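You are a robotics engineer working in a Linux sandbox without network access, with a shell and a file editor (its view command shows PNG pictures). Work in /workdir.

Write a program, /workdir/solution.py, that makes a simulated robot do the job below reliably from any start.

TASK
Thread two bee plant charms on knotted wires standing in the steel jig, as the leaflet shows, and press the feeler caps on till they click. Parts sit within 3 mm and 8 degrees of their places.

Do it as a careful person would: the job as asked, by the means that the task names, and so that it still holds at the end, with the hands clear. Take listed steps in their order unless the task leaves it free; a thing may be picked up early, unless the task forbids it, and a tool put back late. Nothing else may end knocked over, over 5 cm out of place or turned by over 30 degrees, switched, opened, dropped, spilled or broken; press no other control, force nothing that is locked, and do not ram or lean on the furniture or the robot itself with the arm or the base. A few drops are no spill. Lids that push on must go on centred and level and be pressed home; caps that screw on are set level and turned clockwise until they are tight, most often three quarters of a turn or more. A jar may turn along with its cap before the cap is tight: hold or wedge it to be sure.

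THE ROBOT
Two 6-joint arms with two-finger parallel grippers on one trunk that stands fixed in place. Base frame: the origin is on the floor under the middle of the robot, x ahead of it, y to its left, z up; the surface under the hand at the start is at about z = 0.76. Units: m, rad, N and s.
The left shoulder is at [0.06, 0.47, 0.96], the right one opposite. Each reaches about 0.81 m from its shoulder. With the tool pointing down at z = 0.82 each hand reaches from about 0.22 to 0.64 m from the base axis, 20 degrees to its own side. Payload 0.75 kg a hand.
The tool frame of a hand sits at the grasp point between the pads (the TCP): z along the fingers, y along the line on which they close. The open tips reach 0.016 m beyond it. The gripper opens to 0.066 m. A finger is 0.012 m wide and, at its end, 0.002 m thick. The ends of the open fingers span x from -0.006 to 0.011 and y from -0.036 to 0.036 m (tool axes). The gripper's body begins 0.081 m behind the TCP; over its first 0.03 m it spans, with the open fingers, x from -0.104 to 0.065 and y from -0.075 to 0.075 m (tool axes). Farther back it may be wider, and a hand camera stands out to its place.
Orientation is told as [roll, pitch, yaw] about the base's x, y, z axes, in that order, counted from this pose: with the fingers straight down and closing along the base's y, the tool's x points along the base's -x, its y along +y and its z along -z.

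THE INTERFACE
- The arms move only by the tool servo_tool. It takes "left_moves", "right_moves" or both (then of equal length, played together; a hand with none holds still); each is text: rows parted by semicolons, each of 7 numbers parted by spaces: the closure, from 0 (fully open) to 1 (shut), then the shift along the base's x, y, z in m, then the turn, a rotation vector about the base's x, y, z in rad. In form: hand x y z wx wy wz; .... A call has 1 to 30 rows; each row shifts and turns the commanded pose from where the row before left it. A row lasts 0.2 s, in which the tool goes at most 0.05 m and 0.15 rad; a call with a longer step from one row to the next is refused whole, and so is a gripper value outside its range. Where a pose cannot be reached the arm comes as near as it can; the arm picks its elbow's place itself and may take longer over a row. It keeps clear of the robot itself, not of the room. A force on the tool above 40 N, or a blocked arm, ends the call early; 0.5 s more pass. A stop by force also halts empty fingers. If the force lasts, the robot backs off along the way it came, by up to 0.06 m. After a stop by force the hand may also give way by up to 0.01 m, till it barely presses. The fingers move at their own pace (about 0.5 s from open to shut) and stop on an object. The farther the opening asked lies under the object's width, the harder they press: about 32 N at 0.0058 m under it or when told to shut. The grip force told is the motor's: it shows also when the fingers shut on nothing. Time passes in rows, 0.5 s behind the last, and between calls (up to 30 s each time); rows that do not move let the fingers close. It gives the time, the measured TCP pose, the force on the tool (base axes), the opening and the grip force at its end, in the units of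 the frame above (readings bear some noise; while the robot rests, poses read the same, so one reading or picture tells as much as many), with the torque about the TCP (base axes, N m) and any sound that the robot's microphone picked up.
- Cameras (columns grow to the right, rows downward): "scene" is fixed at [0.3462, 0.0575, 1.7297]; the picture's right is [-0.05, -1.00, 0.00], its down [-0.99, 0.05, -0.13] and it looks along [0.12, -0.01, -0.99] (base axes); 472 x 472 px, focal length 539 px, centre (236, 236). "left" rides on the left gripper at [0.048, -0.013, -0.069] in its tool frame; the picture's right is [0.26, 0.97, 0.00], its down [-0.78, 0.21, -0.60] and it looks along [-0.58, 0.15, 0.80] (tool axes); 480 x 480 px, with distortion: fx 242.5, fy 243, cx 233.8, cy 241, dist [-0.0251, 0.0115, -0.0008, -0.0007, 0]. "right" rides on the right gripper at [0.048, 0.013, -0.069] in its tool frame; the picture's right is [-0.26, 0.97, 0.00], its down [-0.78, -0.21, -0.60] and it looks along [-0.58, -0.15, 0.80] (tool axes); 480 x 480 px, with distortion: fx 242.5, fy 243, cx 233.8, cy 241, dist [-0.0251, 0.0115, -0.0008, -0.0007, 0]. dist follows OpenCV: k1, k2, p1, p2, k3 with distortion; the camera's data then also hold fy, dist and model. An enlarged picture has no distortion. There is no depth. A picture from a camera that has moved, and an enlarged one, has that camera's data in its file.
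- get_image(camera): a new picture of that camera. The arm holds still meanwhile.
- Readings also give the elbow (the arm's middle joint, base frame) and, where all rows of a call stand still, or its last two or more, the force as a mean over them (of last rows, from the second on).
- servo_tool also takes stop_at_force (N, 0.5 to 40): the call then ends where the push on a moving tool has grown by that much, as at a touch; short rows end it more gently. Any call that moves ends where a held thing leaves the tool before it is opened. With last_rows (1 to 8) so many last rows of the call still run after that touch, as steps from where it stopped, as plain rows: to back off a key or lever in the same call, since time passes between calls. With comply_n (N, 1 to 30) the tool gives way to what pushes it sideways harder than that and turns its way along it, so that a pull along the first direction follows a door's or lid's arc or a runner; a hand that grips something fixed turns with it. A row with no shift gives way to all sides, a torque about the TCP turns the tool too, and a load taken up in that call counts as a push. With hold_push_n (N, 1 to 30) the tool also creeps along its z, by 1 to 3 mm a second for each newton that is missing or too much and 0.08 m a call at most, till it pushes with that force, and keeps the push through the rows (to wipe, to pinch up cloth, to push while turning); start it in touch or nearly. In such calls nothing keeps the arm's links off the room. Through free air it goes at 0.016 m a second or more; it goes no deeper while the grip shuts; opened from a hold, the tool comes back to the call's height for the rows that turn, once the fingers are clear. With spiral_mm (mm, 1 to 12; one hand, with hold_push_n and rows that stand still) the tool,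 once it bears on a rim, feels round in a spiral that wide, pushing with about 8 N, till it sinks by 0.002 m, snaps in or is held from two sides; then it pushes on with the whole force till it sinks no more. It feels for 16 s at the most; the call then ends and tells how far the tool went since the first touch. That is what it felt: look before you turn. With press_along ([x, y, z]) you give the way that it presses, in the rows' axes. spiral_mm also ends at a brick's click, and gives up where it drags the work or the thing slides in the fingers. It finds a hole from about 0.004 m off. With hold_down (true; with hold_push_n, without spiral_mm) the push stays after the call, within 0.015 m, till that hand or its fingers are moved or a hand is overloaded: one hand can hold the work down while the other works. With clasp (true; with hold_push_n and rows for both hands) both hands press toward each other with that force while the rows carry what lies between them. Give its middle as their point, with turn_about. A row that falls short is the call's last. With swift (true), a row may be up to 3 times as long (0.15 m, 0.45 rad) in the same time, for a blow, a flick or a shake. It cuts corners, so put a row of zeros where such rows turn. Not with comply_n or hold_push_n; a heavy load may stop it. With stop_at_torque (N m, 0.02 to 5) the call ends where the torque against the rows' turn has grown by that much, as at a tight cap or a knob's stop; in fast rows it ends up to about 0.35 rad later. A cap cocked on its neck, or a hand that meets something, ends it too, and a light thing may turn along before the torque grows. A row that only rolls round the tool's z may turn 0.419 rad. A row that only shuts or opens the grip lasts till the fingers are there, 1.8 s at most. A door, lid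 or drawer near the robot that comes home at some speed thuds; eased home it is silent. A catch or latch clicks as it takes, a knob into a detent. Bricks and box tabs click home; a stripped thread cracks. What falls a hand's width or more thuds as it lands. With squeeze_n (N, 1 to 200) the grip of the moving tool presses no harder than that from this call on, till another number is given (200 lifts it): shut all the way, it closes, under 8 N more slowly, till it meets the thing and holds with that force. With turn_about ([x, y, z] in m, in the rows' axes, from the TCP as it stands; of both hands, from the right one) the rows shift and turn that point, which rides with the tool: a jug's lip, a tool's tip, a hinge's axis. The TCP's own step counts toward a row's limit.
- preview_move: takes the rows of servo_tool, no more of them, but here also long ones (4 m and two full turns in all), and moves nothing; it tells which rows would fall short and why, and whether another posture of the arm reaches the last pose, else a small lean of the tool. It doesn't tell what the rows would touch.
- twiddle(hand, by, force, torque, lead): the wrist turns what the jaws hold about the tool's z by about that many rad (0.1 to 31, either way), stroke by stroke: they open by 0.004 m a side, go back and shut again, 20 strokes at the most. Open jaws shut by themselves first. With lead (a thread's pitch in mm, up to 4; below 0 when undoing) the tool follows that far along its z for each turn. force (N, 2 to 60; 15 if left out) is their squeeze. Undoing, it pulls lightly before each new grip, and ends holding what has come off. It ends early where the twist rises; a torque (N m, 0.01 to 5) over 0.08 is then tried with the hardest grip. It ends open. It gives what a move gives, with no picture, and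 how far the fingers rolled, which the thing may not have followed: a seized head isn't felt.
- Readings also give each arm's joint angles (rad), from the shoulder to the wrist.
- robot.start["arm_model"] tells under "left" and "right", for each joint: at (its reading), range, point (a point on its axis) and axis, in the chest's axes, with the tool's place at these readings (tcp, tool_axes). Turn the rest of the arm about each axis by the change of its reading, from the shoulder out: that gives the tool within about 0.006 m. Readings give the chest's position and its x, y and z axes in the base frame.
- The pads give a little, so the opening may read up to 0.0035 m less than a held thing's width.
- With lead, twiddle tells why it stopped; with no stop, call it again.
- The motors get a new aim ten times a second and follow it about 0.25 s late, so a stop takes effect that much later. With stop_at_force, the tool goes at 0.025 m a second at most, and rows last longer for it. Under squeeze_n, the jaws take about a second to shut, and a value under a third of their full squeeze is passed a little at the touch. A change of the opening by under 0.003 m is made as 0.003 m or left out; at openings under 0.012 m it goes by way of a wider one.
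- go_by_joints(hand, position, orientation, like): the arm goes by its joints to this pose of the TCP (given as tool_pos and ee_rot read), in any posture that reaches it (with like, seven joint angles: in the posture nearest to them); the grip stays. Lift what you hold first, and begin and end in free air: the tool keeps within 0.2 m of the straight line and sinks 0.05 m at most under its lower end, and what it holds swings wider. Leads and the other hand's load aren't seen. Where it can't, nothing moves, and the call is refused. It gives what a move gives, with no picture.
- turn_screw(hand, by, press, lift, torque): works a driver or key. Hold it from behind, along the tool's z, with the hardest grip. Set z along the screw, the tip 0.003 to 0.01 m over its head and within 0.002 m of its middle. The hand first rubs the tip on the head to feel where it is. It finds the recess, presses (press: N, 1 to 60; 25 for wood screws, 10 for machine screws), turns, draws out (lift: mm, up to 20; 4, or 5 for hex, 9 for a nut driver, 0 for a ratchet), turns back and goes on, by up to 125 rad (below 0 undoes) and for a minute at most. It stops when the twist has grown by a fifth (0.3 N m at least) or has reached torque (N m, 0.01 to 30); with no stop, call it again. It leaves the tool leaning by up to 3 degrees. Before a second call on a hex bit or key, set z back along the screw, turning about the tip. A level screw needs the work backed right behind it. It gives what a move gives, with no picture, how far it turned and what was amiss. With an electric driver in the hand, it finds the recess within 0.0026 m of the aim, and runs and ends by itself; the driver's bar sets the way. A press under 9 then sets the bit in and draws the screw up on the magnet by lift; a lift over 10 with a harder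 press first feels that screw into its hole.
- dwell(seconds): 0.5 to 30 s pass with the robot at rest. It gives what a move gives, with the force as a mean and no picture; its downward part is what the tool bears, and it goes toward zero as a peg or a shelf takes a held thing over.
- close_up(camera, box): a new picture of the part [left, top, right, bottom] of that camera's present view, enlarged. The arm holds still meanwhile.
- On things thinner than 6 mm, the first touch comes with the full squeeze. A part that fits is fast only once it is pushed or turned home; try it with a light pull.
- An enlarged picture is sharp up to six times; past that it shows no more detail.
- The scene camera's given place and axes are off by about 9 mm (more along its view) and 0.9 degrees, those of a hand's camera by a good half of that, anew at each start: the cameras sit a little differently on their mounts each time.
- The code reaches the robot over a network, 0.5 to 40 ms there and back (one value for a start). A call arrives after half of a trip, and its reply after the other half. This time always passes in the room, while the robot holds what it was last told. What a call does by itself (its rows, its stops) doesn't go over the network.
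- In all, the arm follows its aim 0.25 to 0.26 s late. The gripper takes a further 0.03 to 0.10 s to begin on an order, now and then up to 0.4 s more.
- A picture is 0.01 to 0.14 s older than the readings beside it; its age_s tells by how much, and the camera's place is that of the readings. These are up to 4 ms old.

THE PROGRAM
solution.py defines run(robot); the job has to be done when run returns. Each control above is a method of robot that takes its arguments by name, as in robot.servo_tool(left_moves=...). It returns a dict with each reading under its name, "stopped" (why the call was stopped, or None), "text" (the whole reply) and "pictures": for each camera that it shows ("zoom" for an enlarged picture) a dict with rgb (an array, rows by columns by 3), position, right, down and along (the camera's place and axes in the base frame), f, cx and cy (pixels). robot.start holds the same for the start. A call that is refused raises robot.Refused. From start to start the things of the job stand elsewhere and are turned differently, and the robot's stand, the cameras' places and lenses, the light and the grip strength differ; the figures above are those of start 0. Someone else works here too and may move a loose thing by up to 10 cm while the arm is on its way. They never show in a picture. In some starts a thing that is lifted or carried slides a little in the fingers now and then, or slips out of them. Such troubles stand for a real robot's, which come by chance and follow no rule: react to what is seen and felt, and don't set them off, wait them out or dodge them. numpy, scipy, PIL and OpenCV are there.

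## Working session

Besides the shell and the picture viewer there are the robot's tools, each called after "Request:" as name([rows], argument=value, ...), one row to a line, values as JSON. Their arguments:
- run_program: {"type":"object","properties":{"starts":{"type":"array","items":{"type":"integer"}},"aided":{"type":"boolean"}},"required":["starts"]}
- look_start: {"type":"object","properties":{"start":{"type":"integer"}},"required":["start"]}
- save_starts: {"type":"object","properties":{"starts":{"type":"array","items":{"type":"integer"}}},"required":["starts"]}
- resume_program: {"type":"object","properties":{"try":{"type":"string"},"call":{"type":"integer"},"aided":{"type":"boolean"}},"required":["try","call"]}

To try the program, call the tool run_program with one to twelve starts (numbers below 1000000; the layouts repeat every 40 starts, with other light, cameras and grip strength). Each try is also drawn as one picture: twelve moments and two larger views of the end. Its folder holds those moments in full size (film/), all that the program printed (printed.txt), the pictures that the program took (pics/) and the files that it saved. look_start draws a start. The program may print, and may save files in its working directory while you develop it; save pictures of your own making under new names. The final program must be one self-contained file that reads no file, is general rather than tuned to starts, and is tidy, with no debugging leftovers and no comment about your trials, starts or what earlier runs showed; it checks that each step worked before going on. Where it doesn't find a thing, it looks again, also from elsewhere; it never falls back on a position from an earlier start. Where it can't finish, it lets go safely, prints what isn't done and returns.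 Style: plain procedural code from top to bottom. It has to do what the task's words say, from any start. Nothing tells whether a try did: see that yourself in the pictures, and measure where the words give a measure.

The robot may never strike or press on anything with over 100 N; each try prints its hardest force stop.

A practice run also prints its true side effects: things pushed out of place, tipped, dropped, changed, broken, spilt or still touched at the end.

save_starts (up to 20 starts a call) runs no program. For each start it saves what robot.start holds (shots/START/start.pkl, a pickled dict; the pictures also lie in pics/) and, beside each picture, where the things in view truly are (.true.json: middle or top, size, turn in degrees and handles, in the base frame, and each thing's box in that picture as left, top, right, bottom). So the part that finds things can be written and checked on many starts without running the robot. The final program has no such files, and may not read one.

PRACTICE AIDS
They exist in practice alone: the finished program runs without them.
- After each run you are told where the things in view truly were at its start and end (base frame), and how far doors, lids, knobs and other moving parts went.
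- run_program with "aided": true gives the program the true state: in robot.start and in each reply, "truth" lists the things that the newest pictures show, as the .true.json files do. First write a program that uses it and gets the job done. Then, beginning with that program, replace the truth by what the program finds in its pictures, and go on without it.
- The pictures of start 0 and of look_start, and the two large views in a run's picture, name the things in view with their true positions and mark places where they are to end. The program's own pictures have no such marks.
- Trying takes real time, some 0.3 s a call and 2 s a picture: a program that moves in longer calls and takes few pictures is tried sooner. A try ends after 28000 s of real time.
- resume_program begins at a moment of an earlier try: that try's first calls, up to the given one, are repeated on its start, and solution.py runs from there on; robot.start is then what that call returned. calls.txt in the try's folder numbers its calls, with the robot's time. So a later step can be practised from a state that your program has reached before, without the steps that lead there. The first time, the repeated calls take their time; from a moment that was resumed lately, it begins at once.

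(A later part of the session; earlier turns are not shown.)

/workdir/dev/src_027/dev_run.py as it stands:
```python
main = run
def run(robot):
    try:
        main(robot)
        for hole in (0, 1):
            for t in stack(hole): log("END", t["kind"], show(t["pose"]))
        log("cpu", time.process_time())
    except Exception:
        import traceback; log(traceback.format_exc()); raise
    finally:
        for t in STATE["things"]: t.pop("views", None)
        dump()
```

```bash
cd /workdir; cat src/25_shapes.py src/30_fit.py
```

```text
# ---------------------------------------------------------------- the parts' shapes

ORDER = ("wire", "tail", "body", "collar", "wings", "head", "cap")
ROUND = ORDER[:4]  # parts that may sit at any turn about the wire
# Height of each part's origin in the finished charm.
SEATS = dict(wire=135.3, tail=73.4, body=89.4, collar=104.3, wings=112.3, head=122.3, cap=133.6)
# Each part has its own frame: origin in the middle of its bead, z along the hole. The finished
# charm has every part's axes parallel to the world's. Profiles list (z, radius) from the bottom up.
PROFILES = {
    "tail": ((-5, 2.3), (-4.15, 3.3), (-2.45, 4.7), (-0.75, 5.5), (0.9, 5.95), (3.35, 6.0), (5, 4.45)),
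    "body": ((-11, 2.85), (-10, 4.15), (-8, 5.35), (-4.95, 6.5), (-3.15, 6.9), (0, 7.07), (2.1, 6.95), (4.45, 6.65),
             (8, 5.35), (10, 4.15), (11, 2.85)),
    "collar": ((-3.9, 3.6), (-3.3, 5.4), (-2, 6.35), (0, 6.75), (2, 6.35), (3.3, 5.4), (3.9, 3.6)),
    "wings": ((-4.05, 3.9), (-3.55, 4.5), (3.55, 4.5), (4.05, 3.9)),
    "head": ((-6.03, 2.6), (-5.7, 3.8), (-5, 4.9), (-3.5, 6.08), (-1.8, 6.63), (0, 6.76), (1.8, 6.63), (3.5, 6.08),
             (5, 4.9), (5.7, 3.8), (6.03, 2.6)),
    "cap": ((-5.25, 3.96), (-3.7, 5.47), (3.3, 5.47), (5.25, 3.45)),
}
BLADE = np.array([(4.65, -1.9), (4.65, 2.5), (12.3, 8.9), (18.3, 11.8), (24.95, 10.35), (27.55, 4.55), (24.75, -2.25),
                  (18.3, -5.8), (10.45, -5.4)])
FEELER = np.array([7.5, 16.3])
MOUTH = 1.87  # radius of a hole at the bead's face
HOLES, COUNTERSINK = (35.0, -35.0), 2.6  # the holes lie along the jig's y
WIRE, KNOT = 121.0, (-71.8, -66.9)  # the wire's frame lies at its top
# How an outline's inside differs from its outside in (brightness, warmth); zeros stand for any way.
DARK, LIGHT, WARM, COLD, ANY = (-1.0, 0.3), (1.0, 0.0), (0.0, 0.8), (-0.7, -0.3), (0.0, 0.0)


def turned(profile, count=36):
    angles = np.linspace(0, 2 * np.pi, count, endpoint=False)
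    return np.vstack([np.c_[radius * np.cos(angles), radius * np.sin(angles), np.full(count, z)] for z, radius in profile])


def ball(centre, radius, count=20):
    return centre + turned([(radius * np.sin(a), radius * np.cos(a)) for a in np.linspace(-1.4, 1.4, count // 2)], count)


def planes_of(points, margin=0.0):
    """The faces of a convex solid as rows (outward normal, offset), moved outward by a margin."""
    return np.unique(ConvexHull(points).equations.round(2), axis=0) - [0, 0, 0, margin]


def blade(side, inset, thickness):
    sides = unit(np.roll(BLADE, -1, 0) - BLADE)
    corners = BLADE + inset * (sides - np.roll(sides, 1, 0)) / np.abs(np.linalg.det(np.stack([sides, np.roll(sides, 1, 0)], 1)))[:, None]
    return np.array([(x, y * side, z) for y, z in corners for x in (-thickness / 2, thickness / 2)])


def make_shape(kind):
    """A part as convex pieces with their contrasts and weights, the solids that hide things, and balls that fill it."""
    if kind == "wire":
        knot = [(z, 2.7) for z in KNOT]
        return dict(pieces=[(turned([(0, 0.7), (-WIRE, 0.7)], 12), ANY, 1), (turned(knot), ANY, 1)], solids=[planes_of(turned(knot, 12))],
                    balls=np.array([(0, 0, z, 1.5) for z in np.linspace(-WIRE + 1.5, 0, 21)] + [(0, 0, np.mean(KNOT), 3.5)]))
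    if kind == "jig":
        top = np.array([(x * JIG[0], y * JIG[1], JIG_TOP) for x in (-1, 1) for y in (-1, 1)])
        pieces = [(top, ANY, 1)] + [(turned([(JIG_TOP, COUNTERSINK)]) + [0, y, 0], ANY, 2) for y in HOLES]
        return dict(pieces=pieces, solids=[], balls=np.c_[top * 0.6 + 0.4 * JIG_TOP * UP, np.full(4, 25)])
    profile = np.array(PROFILES[kind])
    (bottom, _), (top, _), radius = profile[0], profile[-1], profile[:, 1].max()
    pieces = [(turned(profile), dict(tail=DARK, head=DARK, wings=ANY).get(kind, WARM), 1)]
    pieces += [(turned([(z, MOUTH)], 24), ANY, 2) for z in (bottom, top)[:1 if kind == "cap" else 2]]
    solids = [planes_of(turned(profile, 12), -0.05)]
    balls = [(0, 0, z, min(radius, top)) for z in np.unique([min(bottom + radius, 0), 0, max(top - radius, 0)])]
    if radius > top + 1:
        balls += [(*place, top) for place in turned([(0, radius - top)], 6)]
    if kind in ("tail", "wings", "cap"):
        pieces += [(turned([crease]), ANY, 0.6) for crease in dict(tail=profile[-2:], wings=profile[::3], cap=profile)[kind]]
    if kind == "body":
        bands = ((0, 4, WARM), (3, 5, COLD), (4, 7, WARM), (6, 8, COLD), (7, 11, WARM))
        pieces[:1] = [(turned(profile[first:last]), contrast, 1) for first, last, contrast in bands]
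    for side in (1, -1):
        if kind == "head":
            pieces.append((carry(spin(2, np.pi + side * 0.48) @ shift([6.85, 0, 0.9]) @ spin(1, np.pi / 2 - 0.1),
                                 turned([(0, 1.57), (0.4, 1.0)], 12)), LIGHT, 3))
        if kind == "cap":
            pieces.append((ball(np.r_[0, FEELER * [side, 1]], 1.5), DARK, 2))
            solids.append(planes_of(ball(np.r_[0, FEELER * [side, 1]], 1.4, 8)))
            balls += [(0, side * y, z, size) for y, z, size in ((1.6, 6.5, 1), (2.3, 9, 1), (3.3, 11.5, 1), (5, 14, 1), (*FEELER, 1.7))]
        if kind == "wings":
            pieces += [(blade(side, 0, 0.5), DARK, 0.6), (blade(side, 0.85, 0.02), LIGHT, 0.6)]
            solids.append(planes_of(blade(side, 1.1, 0.04)))
            balls += [(0, side * y, z, 1.5) for y, z in np.vstack([BLADE, (BLADE + np.roll(BLADE, 1, 0)) / 2, BLADE / 2 + [8, 1.5]]) * 0.94 + [1, 0.2]]
    return dict(pieces=pieces, solids=solids, balls=np.array(balls, float))


SHAPES = {kind: make_shape(kind) for kind in (*PROFILES, "wire", "jig")}


def load_balls(kind, pose):
    balls = SHAPES[kind]["balls"]
    return np.c_[carry(pose, balls[:, :3]), balls[:, 3]]


def thing_boxes(thing):
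    balls = load_balls(thing["kind"], thing["pose"])
    return boxes(balls[:, :3], 0, balls[:, 3] + thing.get("doubt", 0))


def finger_points(opening, side, depths):
    sections = [(depth, finger_section(depth, opening)) for depth in depths]
    return np.array([(x, side * y, TIP - depth) for depth, (low, high, inner, outer) in sections
                     for x in (low, high) for y in (inner, outer)])


def fingers_shape(opening):
    fingers = [finger_points(opening, side, (0, 34)) - PAD for side in (1, -1)]
    return dict(pieces=[(points, DARK, 1) for points in fingers], solids=[planes_of(points, -0.1) for points in fingers],
                balls=np.array([(0, side * opening / 2, -10, 12) for side in (1, -1)]))


def moved_planes(pose, planes):
    normals = planes[:, :3] @ pose[:3, :3].T
    return np.c_[normals, planes[:, 3] - normals @ pose[:3, 3]]


def screens(view, without=()):
    """The solids that may hide something in a view: bench, fingers and parts."""
    found = [np.c_[np.vstack([np.eye(3), -np.eye(3)]), np.r_[-box[:3], box[:3]] - np.tile(box[3:6], 2)] for box in bench()[1:5]]
    found[1][2, 3] += 0.5  # so that the jig doesn't hide its own top
    for hand, (joints, opening) in view["arms"].items():
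        own = hand == view["camera"]
        tool = view["pose"] @ inverse(ARM[hand]["mount"]) if own else tool_pose(hand, joints)
        found += [moved_planes(tool, planes_of(finger_points(opening, side, depths), 0.25 if own else 0.7))
                  for side in (1, -1) for depths in ((0, 34), (34, 55, 85))]
    for thing in STATE["things"]:
        if all(thing is not skip for skip in without):
            found += [moved_planes(thing["pose"], planes) for planes in SHAPES[thing["kind"]]["solids"]]
    return found


def hidden(eye, points, solids):
    """Which points lie behind or in a solid, seen from the eye; one column for each solid."""
    planes, firsts = np.float32(np.vstack(solids)), np.cumsum([0] + [len(planes) for planes in solids[:-1]])
    start, end = planes @ np.float32([*eye, 1]), np.float32(points) @ planes[:, :3].T + planes[:, 3]
    share = start / (start - end + 1e-9)
    enter = np.maximum.reduceat(np.where(start > 0, np.where(end < 0, share, 2), 0), firsts, 1)
    return enter < np.minimum.reduceat(np.where((start <= 0) & (end > 0), share, 1), firsts, 1)


# ---------------------------------------------------------------- fitting shapes to pictures

CHANCE, SURE = 0.3, 0.55  # the edge scores that clutter reaches, and from which a fit is believed


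def scale_at(view, point):
    """Pixels to the millimetre."""
    return view["f"] / max(carry(inverse(view["pose"]), point)[2], 10)


def tone_slopes(rgb, blur):
    """Slopes of brightness and warmth along the rows, then down the columns."""
    logs = np.log(cv2.GaussianBlur(rgb, (0, 0), blur) + 10)
    tones = logs @ np.float32([[0.33, 0.5], [0.33, 0.5], [0.33, -1]])
    return np.dstack([cv2.Sobel(tones, -1, 1, 0, scale=0.125), cv2.Sobel(tones, -1, 0, 1, scale=0.125)])


def edge_strength(slopes, normals, contrast):
    """How strong an edge with these outward normals and this contrast is."""
    across = slopes[..., :2] * normals[..., :1] + slopes[..., 2:] * normals[..., 1:]
    along = slopes[..., 2:] * normals[..., :1] - slopes[..., :2] * normals[..., 1:]
    signed = -(across * contrast).sum(-1) - 1.2 * np.abs((along * contrast).sum(-1))
    return np.maximum(np.where(np.any(contrast, -1), signed, 0.7 * (length(across) - 1.2 * length(along))), 0)


def near_screens(view, kind, pose, without, reach):
    """Those screens of a view that come near a part."""
    balls = load_balls(kind, pose)
    solids = screens(view, without)
    grown = [planes - [0, 0, 0, reach + balls[:, 3].max()] for planes in solids]
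    return [planes for planes, near in zip(solids, hidden(view["pose"][:3, 3], balls[:, :3], grown).any(0)) if near]


def outline(view, shape, pose, solids, spacing):
    """The visible outline: world points, pixels, outward normals in the picture, and the piece of each."""
    rows, seen_from = [], inverse(view["pose"]) @ pose
    for number, (points, _, _) in enumerate(shape["pieces"]):
        local = carry(seen_from, points)
        flat = local[:, :2] * (max(seen_from[2, 3], 10) / np.maximum(local[:, 2:], 10))
        loop = cv2.convexHull(np.float32(flat), returnPoints=False)[:, 0]
        ahead = np.r_[loop[1:], loop[0]]
        sides = flat[ahead] - flat[loop]
        lengths = np.hypot(*sides.T) + 1e-9
        run = np.cumsum(lengths)
        at = np.arange(spacing / 2, run[-1], spacing)
        side = np.searchsorted(run, at)
        share = ((run[side] - at) / lengths[side])[:, None]
        rows.append(np.hstack([points[loop[side]] * share + points[ahead[side]] * (1 - share),
                               sides[side, ::-1] * [1, -1] / lengths[side, None], np.full((len(at), 1), number)]))
    rows = np.vstack(rows)
    points = carry(pose, rows[:, :3])
    pixels = project(view, points)
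    solids = solids + [moved_planes(pose, planes) for planes in shape["solids"]]
    shown = in_picture(view, pixels) & ~hidden(view["pose"][:3, 3], points, solids).any(1)
    return points[shown], pixels[shown], rows[shown, 3:5], rows[shown, 5].astype(int)


def edge_maps(view, at, half, contrasts, slack):
    """Edge scores around a point at 3 px/mm, for each contrast and 16 directions, spread by slack mm."""
    step, size = scale_at(view, at) / 3, int(6 * half)
    corner = project(view, at) - step * size / 2
    grid = corner + step * np.stack(np.meshgrid(np.arange(size), np.arange(size)), -1)
    slopes = tone_slopes(sample(cv2.GaussianBlur(view["rgb"], (0, 0), 0.4 * step), grid), 0.5)
    maps = []
    for contrast in contrasts:
        for angle in np.arange(16) * np.pi / 8:
            strength = edge_strength(slopes, np.float32([np.cos(angle), np.sin(angle)]), np.float32(contrast))
            score = strength / (strength + 0.04)
            for _ in range(int(3 * slack)):
                score = np.maximum(score, cv2.dilate(score, np.ones((3, 3))) * (1 - 0.12 / slack))
            maps.append(score - cv2.blur(score, (31, 31)) * 0.5 - CHANCE / 2)
    return np.array(maps), corner, step


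def search(kind, guesses, views, reach, without, rounds):
    """The best poses of a part near some guesses at one place, and the best guess of each tilt. Shifts go up to reach."""
    shape, at = SHAPES[kind], guesses[0][:3, 3]
    contrasts = sorted({contrast for _, contrast, _ in shape["pieces"]})
    layers = np.array([16 * contrasts.index(contrast) for _, contrast, _ in shape["pieces"]])
    weights = np.array([weight for _, _, weight in shape["pieces"]], np.float32)
    shifts = np.stack(np.meshgrid(*[np.linspace(-far, far, 2 * int(far / 0.7) + 1) for far in reach]), -1).reshape(-1, 3)
    half = max(length(points).max() for points, _, _ in shape["pieces"]) + 1.5 * length(reach) + 6
    tables = []
    for view in views:
        maps, corner, step = edge_maps(view, at, half, contrasts, 1.2)
        moves = np.round((project(view, at + shifts) - project(view, at)) / step / 2) @ [2, 2 * maps.shape[2]]
        moves, which = np.unique(moves.astype(int), return_inverse=True)
        tables.append((view, near_screens(view, kind, guesses[0], without, 20), maps, corner, step, moves, which))

    def tried(pose):
        pose, total = frame(pose[:3, :3], at), -0.3 * length(shifts / (np.array(reach) + 0.1)) ** 2
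        for view, solids, maps, corner, step, moves, which in tables:
            _, pixels, normals, pieces = outline(view, shape, pose, solids, 1.0)
            layer = layers[pieces] + np.round(np.arctan2(normals[:, 1], normals[:, 0]) * 8 / np.pi).astype(int) % 16
            places = np.round((pixels - corner) / step).astype(int) @ [1, maps.shape[2]] + layer * maps[0].size
            total = total + (weights[pieces] @ maps.take(places[:, None] + moves, mode="clip"))[which]
        return total.max(), shift(shifts[total.argmax()]) @ pose

    found = sorted((tried(guess) for guess in guesses), key=lambda trial: -trial[0])
    by_tilt = {round(pose[2, 2], 1): pose for _, pose in found[::-1]}
    for count, spread in rounds:
        found = sorted(found, key=lambda trial: -trial[0])[:count]
        for number in range(len(found)):
            for _ in range(12 if spread else 0):
                trial = tried(nudged(found[number][1], np.r_[RNG.normal(0, spread, 3), 0, 0, 0]))
                found[number] = max(found[number], trial, key=lambda trial: trial[0])
    return [pose for _, pose in found] + list(by_tilt.values())


def refine(kind, pose, views, spread=(0.15, 0.15, 0.15, 3, 3, 3), without=(), reaches=(1.2, 1.2, 0.8, 0.8, 0.5, 0.35, 0.35)):
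    """Draws a part's outline onto the nearest edges. Each view may be off by its slack.

    Returns the pose, the mean edge score in all and in each view, how much outline each view shows, the
    evidence over chance in all and for each piece, and the views' offsets.
    """
    shape, start, offsets = SHAPES[kind], pose, np.zeros((len(views), 2))
    contrasts, weights = (np.array([piece[column] for piece in shape["pieces"]]) for column in (1, 2))
    solids = [near_screens(view, kind, pose, without, 3) for view in views]
    prior = np.r_[spread, np.repeat([view["slack"] for view in views], 2)] ** -2.0
    for reach in reaches:
        rows, gaps_seen, trust, scores, counts, owners = [], [], [], [], [], []
        for number, view in enumerate(views):
            points, pixels, normals, pieces = outline(view, shape, pose, solids[number], 0.4)
            if len(points) == 0:
                continue
            scale, places = scale_at(view, pose[:3, 3]), np.linspace(-reach, reach, 25)
            line = pixels[:, None] + scale * (offsets[number] + places[:, None] * normals[:, None])
            strength = edge_strength(sample(view["slopes"], line), normals[:, None], contrasts[pieces, None])
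            gap, best = peak(np.sqrt(strength) * np.exp(-0.7 * (places / reach) ** 2), places)
            slopes = pixel_slopes(view, points, normals) / scale
            rows.append(np.hstack([np.cross(points - pose[:3, 3], slopes), slopes, np.kron(np.eye(len(views))[number], normals)]))
            gaps_seen.append(gap)
            trust.append(weights[pieces] * best ** 2 / (best ** 2 + 0.02))
            nearby = strength[:, np.abs(places) <= max(0.15, 1 / scale)].max(1)
            scores.append(nearby / (nearby + 0.012))
            counts.append(weights[pieces] * 0.4)
            owners.append(np.c_[pieces, np.full(len(pieces), number)])
        if not rows:
            nothing = np.zeros(len(views))
            return dict(pose=start, score=0.0, evidence=0.0, offsets=offsets, shown=nothing, scores=nothing, pieces=0 * weights)
        rows, gap, trust, scores, counts, owners = (np.concatenate(part) for part in (rows, gaps_seen, trust, scores, counts, owners))
        change, so_far = np.zeros(len(prior)), np.r_[twist_between(start, pose), offsets.ravel()]
        for width in (1.0, 0.5, 0.35, 0.35):
            weight = trust / (1 + ((gap - rows @ change) / (width * reach)) ** 2) ** 2 / 0.4 ** 2
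            normal = rows.T @ (rows * weight[:, None]) + np.diag(prior)
            change = np.linalg.solve(normal, rows.T @ (weight * gap) - prior * so_far)
        pose, offsets = nudged(pose, change[:6]), offsets + change[6:].reshape(-1, 2)
    shown = np.bincount(owners[:, 1], counts, len(views))
    return dict(pose=pose, score=scores @ counts / counts.sum(), evidence=(scores - CHANCE) @ counts, offsets=offsets,
                shown=shown, scores=np.bincount(owners[:, 1], scores * counts, len(views)) / (shown + 1),
                pieces=np.bincount(owners[:, 0], (scores - CHANCE) * counts, len(weights)))


def believed(fit, evidence=60):
    return fit["score"] > SURE and fit["evidence"] > evidence


def borne_out(fit, score):
    """Whether each view that should show a fair length of the outline does so."""
    return ((fit["scores"] > score) | (fit["shown"] < 7)).all()


def shown_by_all(fit, shown):
    """Whether every view shows some mm of the outline clearly."""
    return (fit["scores"] > SURE).all() and (fit["shown"] > shown).all()


def best_fit(fits):
    return max(fits, key=lambda fit: fit["evidence"])


def resting_turns(kind):
    """The ways in which a part may stand or lie."""
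    tilts, steps = {"wings": ((0, 20, 90, 110, 180, -20, -90, -110), 12), "cap": ((0, 80, 105, 130, -80, -105, -130), 9),
                    "tail": ((0, 60, 100, 180, -60, -100), 6), "head": ((0, 90, 180, -90), 6)}.get(kind, ((0, 90), 8))
    turns = [spin(2, yaw) @ spin(1, np.radians(tilt)) for tilt in tilts
             for yaw in np.arange(steps if tilt % 180 or kind in ("wings", "cap") else 1) * np.pi / steps]
    return [turn @ spin(2, angle) for turn in turns for angle in np.arange(12 if kind == "head" else 1) * np.pi / 6]


def identify(kind, place, views, reach, without, upright):
    """The pose of a part that is near a place, upright or else turned in any way."""
    def best_of(poses):
        return best_fit(refine(kind, pose, views, without=without) for pose in poses)

    guesses = [shift(place) @ turn for turn in resting_turns(kind) if turn[2, 2] > 0.99 or not upright]
    fit = best_of(search(kind, guesses, views, reach, without, ((4, 0.1),) if upright else ((12, 0.15), (4, 0.07))))
    spins = 24 if kind in ("head", "cap") else 1
    spun = [fit["pose"] @ spin(2, angle) @ spin(0, flip) for angle in np.arange(spins) * np.pi / 12 for flip in (0, np.pi)]
    return best_fit([fit, best_of(search(kind, spun, views, (1.5, 1.5, 1.5), without, ((6, 0.07),)))])


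def refit(thing, views, reach, turn, pose=None):
    """The pose of a thing that may have shifted by up to reach, and turned by about turn, from its last or a given pose."""
    kind, pose = thing["kind"], thing["pose"] if pose is None else pose
    if kind == "wire":
        guesses, spread = [shift(place) @ pose for place in ring_places(reach, 1.2)], (turn / 4, turn / 4, 0.001, reach, reach, reach)
    else:
        turns = [nudged(pose, np.r_[way * turn, 0, 0, 0]) for way in np.vstack([np.eye(3), -np.eye(3)]) if turn > 0.12]
        guesses = [pose] + search(kind, [pose] + turns, views, (reach,) * 3, [thing], ((1 + len(turns) // 2, turn / 1.5),))
        spread = (turn,) * 3 + (reach / 2,) * 3
    fit = best_fit(refine(kind, guess, views, spread, [thing]) for guess in guesses)
    if kind in ROUND:
        fit["pose"] = fit["pose"] @ spin(2, -yaw_of(inverse(pose) @ fit["pose"]))
    mark(views, kind, fit); log("  refit", kind, show(fit["pose"]), twist_between(pose, fit["pose"]) * [57, 57, 57, 1, 1, 1], fit["scores"], round(fit["evidence"]))  #DEV
    return fit


def ring_places(reach, spacing):
    """Level shifts that cover a disc."""
    return np.vstack([np.zeros(3)] + [turned([(0, ring * spacing)], 6 * ring) for ring in range(1, round(reach / spacing) + 1)])


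def wire_aside(wire, view, reach):
    """The level direction across a view, and how far along it a standing wire's foot and top show from where they were."""
    pose, places = wire["pose"], np.arange(-reach - 3, reach + 3.1, 0.2)
    across = unit(np.cross(UP, view["pose"][:3, 3] - pose[:3, 3]))
    ends = np.stack(np.meshgrid(np.arange(-2.4, 2.5, 0.4), np.arange(-reach, reach + 0.1, 0.2)), -1).reshape(-1, 2)
    points, _, normals, _ = outline(view, SHAPES["wire"], pose, near_screens(view, "wire", pose, [wire], 3), 0.5)
    if len(points) == 0:
        return across, np.zeros(2)
    pixels = project(view, points[:, None] + places[:, None] * across)
    strength = edge_strength(sample(view["slopes"], pixels), normals[:, None], np.zeros(2)) * in_picture(view, pixels)
    down = -carry(inverse(pose), points)[:, 2] / (WIRE - 25)
    columns = np.round((ends @ [down, 1 - down] - places[0]) / 0.2).astype(int).clip(0, len(places) - 1)
    total = (strength / (strength + 0.012))[np.arange(len(points)), columns].sum(1) - ((ends / [1.5, reach / 2]) ** 2).sum(1)
    return across, ends[total.argmax()]


def fit_wire(wire, views, reach):
    """The pose of a standing wire whose top may have leant over by up to reach since it was last seen."""
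    across, aside = (np.array(column) for column in zip(*[wire_aside(wire, view, reach) for view in views]))
    foot, top = np.linalg.solve(across.T @ across + 0.01 * np.eye(3), across.T @ aside).T
    guess = nudged(wire["pose"], np.r_[np.cross(UP, top - foot) / (WIRE - 25), top])
    fit = best_fit(refine("wire", guess @ shift(rise * UP), views, (0.008, 0.008, 0.001, 1, 1, 0.7), [wire], (0.8, 0.6, 0.4, 0.3))
                   for rise in (0, -1.3, 1.3, -2.6, 2.6, 3.9))
    mark(views, "wire", fit); log("  wire", show(fit["pose"]), fit["scores"], fit["shown"], round(fit["evidence"]))  #DEV
    return fit


def fit_jig(views, reach):
    """The pose of the jig, which may have slid by up to reach since it was last seen."""
    guesses = [STATE["jig"] @ spin(2, angle) for angle in np.arange(-reach, reach + 0.1, 2) / 100]
    guesses = [STATE["jig"]] + search("jig", guesses, views, (reach, reach, 0), (), ((3, 0),))
    fit = best_fit(refine("jig", guess, views, (1e-4, 1e-4, 0.03, 2, 2, 0.3)) for guess in guesses)
    mark(views, "jig", fit); log("  jig", show(fit["pose"]), fit["scores"], round(fit["evidence"]))  #DEV
    return fit


def aligned(view, holder):
    """The view with its camera moved so that the other hand's fingers show where that hand's joints put them."""
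    SHAPES["fingers"] = fingers_shape(ARM[holder]["opening"])
    pads, bare = tool_pose(holder) @ shift(PAD), dict(view, slack=0.01, arms={view["camera"]: view["arms"][view["camera"]]})
    guesses = [pads] + search("fingers", [pads], [bare], (3.5, 3.5, 3.5), (), ())
    fit = best_fit(refine("fingers", guess, [bare], (1e-3,) * 3 + (1.5,) * 3) for guess in guesses)
    moved = fit["pose"][:3, 3] - pads[:3, 3]
    sight = unit(pads[:3, 3] - view["pose"][:3, 3])
    moved -= sight * (moved @ sight)
    log("  aligned", moved, round(fit["score"], 2), round(fit["evidence"]))  #DEV
    if fit["evidence"] < 8:
        return dict(view, slack=1.2)
    realign(view, shift(-moved) @ view["pose"])  #DEV
    return dict(view, pose=shift(-moved) @ view["pose"], slack=0.25 if fit["score"] > 0.5 else 0.8)
```

```bash
cd /workdir; cat dev/p5.py dev/world.py dev/dv.py; cat build.sh; ls runs | tail -30
```

```text
from world import *
import sys
for s in eval(sys.argv[1]):
    th=real_layout(s); STATE['capped']=[]
    base=ARM['left']['base'].copy()
    for thing in th[6:]:
        c=cost_when_due(thing)
        if c<=2.5: continue
        P=thing['pose']; out='%2d %-5s %s tilt %3.0f yb %3.0f due %.1f'%(s,thing['kind'],P[:3,3].round(),np.degrees(np.arccos(P[2,2])),-base[1,3],c)
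        sg=np.sign(P[0,3]); keep=[t['pose'] for t in th]
        for d in (0,15,30):
            for h in HANDS: ARM[h]['base']=shift([sg*d,0,0])@base
            for t,p in zip(th,keep):
                t['pose']=shift([sg*d,0,0])@p if (np.abs(p[:2,3])>BOARD).any() else p
            rest=[t for t in th[2:] if t is not thing]; W=lambda h:dict(kind='wire',pose=seat('wire',h))
            a=least_pick_cost(thing,rest+th[:2]); b=min(least_pick_cost(thing,rest+[th[w],W(h)]) for w in (0,1) for h in (0,1)); c=least_pick_cost(thing,rest+[W(0),W(1)])
            out+=' | d%d %.1f %.1f %.1f'%(d,a,b,c)
        for h in HANDS: ARM[h]['base']=base
        for t,p in zip(th,keep): t['pose']=p
        print(out,flush=True)
import json,glob
from lib import *
import lib
lib.log=lambda *a:None
AB={'striped body bead':'body','eyelet with wings':'wings','eyed head bead':'head','feeler cap':'cap'}
def layout(s,seed=0):
    R=np.random.default_rng(seed*100+s); T={}
    for f in glob.glob(f'/workdir/shots/{s}/pics/*.true.json'):
        for t in json.load(open(f))['things']: T[(t['name'],tuple(t['centre']))]=t
    yb=[t['centre'][1] for t in T.values() if t['name']=='pin board'][0]*1e3
    STATE.clear(); STATE.update(things=[],jig=shift([10,0,0]),heard='')
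    for h in HANDS:
        ARM[h]=dict(base=shift([-495,-yb,-760]),offsets=np.zeros(6),closure=0.,held=None,sweep=[],play=PLAY.copy(),opening=66.)
        r=np.array([0.26*SIDE[h],0.97,0]); d=np.array([-0.78,0.21*SIDE[h],-0.6]); a=np.array([-0.58,0.15*SIDE[h],0.8])
        u,_,v=np.linalg.svd(np.array([r,d,a]).T); ARM[h]['mount']=frame(u@v,[48,-13*SIDE[h],-69])
        ARM[h]['joints']=joints_for(h,pointing(np.multiply(PARK,[1,SIDE[h],1]),0,0))
    th=[dict(kind='wire',pose=shift([54,y,133.3]),doubt=0) for y in (95,-95)]+[dict(kind=k,pose=shift([-50,y*sg,z]),doubt=0) for k,y,z in (('tail',105,20.3),('collar',155,19.7)) for sg in (1,-1)]
    for t in T.values():
        if t['name'] not in AB: continue
        k=AB[t['name']]; c=np.array(t['centre'])*1e3-[495,yb,760]; yaw=np.radians(t['yaw']); tilt=t['tilt']; sg=R.choice([-1,1])
        floor=10.1*(c[2]>11.5)
        if k=='body': P=shift([*c[:2],c[2]+.3])@spin(2,R.uniform(0,6.28))@spin(1,np.radians(tilt))
        elif k=='head': P=shift([*c[:2],c[2]+.3])@spin(2,R.uniform(0,6.28))@spin(1,np.radians(tilt))@spin(2,R.uniform(0,6.28))
        elif k=='cap':
            P=spin(2,yaw-np.pi/2)@spin(1,sg*np.radians(tilt))@spin(2,sg*(0.85 if tilt<90 else 0)); P=shift(c)@P@shift([0,0,-6.3]); P[2,3]=floor+(6.8 if tilt>90 else 6.1)
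        else:
            if tilt<45: P=spin(2,yaw-np.pi/2)@spin(0,sg*np.radians(tilt))
            else: P=spin(2,yaw-np.pi/2)@spin(1,sg*np.radians(tilt))@spin(2,R.choice([-1,1])*0.13)
            P=shift(c)@P@shift([0,0,-3]); P[2,3]=max(P[2,3],floor+4.6)
        th.append(dict(kind=k,pose=tidy_pose(k,P),doubt=0,tilt=tilt))
    STATE['things']=th
    return th
def real_layout(s,seed=0):
    th=layout(s,seed); real=[]
    fs=glob.glob(f'/workdir/runs/025_start{s}/dump.pkl')
    if fs: real=[(t['kind'],t['pose']) for t in pickle.load(open(fs[0],'rb'))['state']['things']]
    for k in ('cap','wings','head','body'): real+=[(k,f['pose']) for st,v,f in pickle.load(open(f'/workdir/dev/fits_{k}.pkl','rb')) if st==s]
    for t in th[6:]:
        for k,P in real:
            if k==t['kind'] and length(P[:3,3]-t['pose'][:3,3])<15 and abs(abs(P[2,2])-abs(t['pose'][2,2]))<0.4:
                P=P.copy(); low=carry(P,np.vstack([p[0] for p in SHAPES[k]['pieces']]))
                P[2,3]-=np.clip((low[:,2]-10.1*(np.abs(low[:,:2])<BOARD-2).all(1)).min(),-1.5,1.5)
                t.update(pose=tidy_pose(k,P),real=True)
    return th
from lib import *
import glob
def load(run,start=None):
    f=sorted(glob.glob(f'/workdir/runs/{int(run):03d}_start{"*" if start is None else start}/dump.pkl'))[0]
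    D=pickle.load(open(f,'rb')); ARM.update(D['arm']); STATE.update(D['state'])
    for v in D['views']: v['png']=v['rgb']; v['rgb']=None
    return D
def V(D,n):
    v=dict(D['views'][n]); v['rgb']=np.float32(cv2.imdecode(v['png'],1)); v['slopes']=tone_slopes(v['rgb'],1.1); v.setdefault('slack',0.5); return v
def img(v,gamma=1): return np.ascontiguousarray(np.uint8(255*(v['rgb'][...,::-1]/255)**gamma))
def dots(im,uv,col=(0,0,255),r=1):
    for u in np.reshape(uv,(-1,2)):
        if np.isfinite(u).all() and abs(u).max()<5000: cv2.circle(im,tuple(np.int32(u*16)),r*16 if r>=1 else int(r*16),col,-1,cv2.LINE_AA,4)
def sheet(ims,n=4,labels=None,flip=True,size=480,f='/workdir/dev/m.png'):
    W=np.zeros((size*((len(ims)+n-1)//n),size*min(n,len(ims)),3),'uint8')
    for k,i in enumerate(ims):
        i=cv2.resize(i,(size,size),interpolation=cv2.INTER_AREA); i=np.ascontiguousarray(i[::-1,::-1]) if flip else i
        if labels is not None: cv2.putText(i,str(labels[k]),(3,14),0,0.45,(0,0,0),3); cv2.putText(i,str(labels[k]),(3,14),0,0.45,(0,255,255),1)
        W[size*(k//n):size*(k//n+1),size*(k%n):size*(k%n+1)]=i
    cv2.imwrite(f,W)
def rect(v,origin,ex,ez,half,size=640,gamma=0.8,step=2):
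    g=(np.arange(size)+0.5)/size*2*half-half
    P=origin+g[None,:,None]*ex-g[:,None,None]*ez
    im=sample(v['rgb'],project(v,P)); im=np.ascontiguousarray(np.uint8(255*(im[...,::-1].clip(0,255)/255)**gamma))
    for a in range(-int(half)//step*step,int(half)+1,step):
        for b in range(-int(half)//step*step,int(half)+1,step):
            cv2.circle(im,(int((a+half)/2/half*size),int((b+half)/2/half*size)),2 if a==0 or b==0 else 1,(0,0,255) if a%10 or b%10 else (0,255,0),-1)
    return im
if __name__=='__main__':
    import sys
    D=load(sys.argv[1],sys.argv[2]); ns=eval(sys.argv[3]); g=float(sys.argv[4]) if len(sys.argv)>4 else 1; sz=int(sys.argv[5]) if len(sys.argv)>5 else 480
    ns=[n for n in ns if n<len(D['views'])]; STATE['things']=[]
    def marked(n):
        v=V(D,n); im=img(v,g)
        for h in HANDS: ARM[h].update(v['cal'][h])
        last={}
        for kind,T,o,sc in v.get('marks',[]): last.setdefault(kind,(T,o))
        for kind,(T,o) in last.items():
            px=outline(v,SHAPES[kind],T,screens(v),0.7)[1]; dots(im,px+o*scale_at(v,T[:3,3]),(0,0,255) if kind!='wire' else (0,255,0),1)
        return im
    sheet([marked(n) for n in ns],1920//sz,labels=list(ns),size=sz)
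#!/bin/bash
# build.sh exp.py : dev build with hooks ; build.sh : dev build of whole ; build.sh final : stripped
cd /workdir
if [ "$1" = final ]; then cat src/[0-9]*.py | grep -v '#DEV$' > solution.py
elif [ -n "$1" ]; then cat src/[0-9]*.py src/dev_hooks.py "$@" > solution.py
else cat src/[0-9]*.py src/dev_hooks.py src/dev_run.py > solution.py; fi
cat src/[0-9]*.py src/dev_hooks.py > dev/lib.py
python -m py_compile solution.py
021_start6
022_start6
023_start1
023_start2
024_start1
024_start10
024_start17
024_start3
024_start4
024_start9
025_start1
025_start10
025_start11
025_start12
025_start14
025_start15
025_start18
025_start19
025_start2
025_start5
025_start6
025_start9
026_start10
026_start3
027_start10
027_start11
027_start2
027_start3
027_start4
027_start5
```

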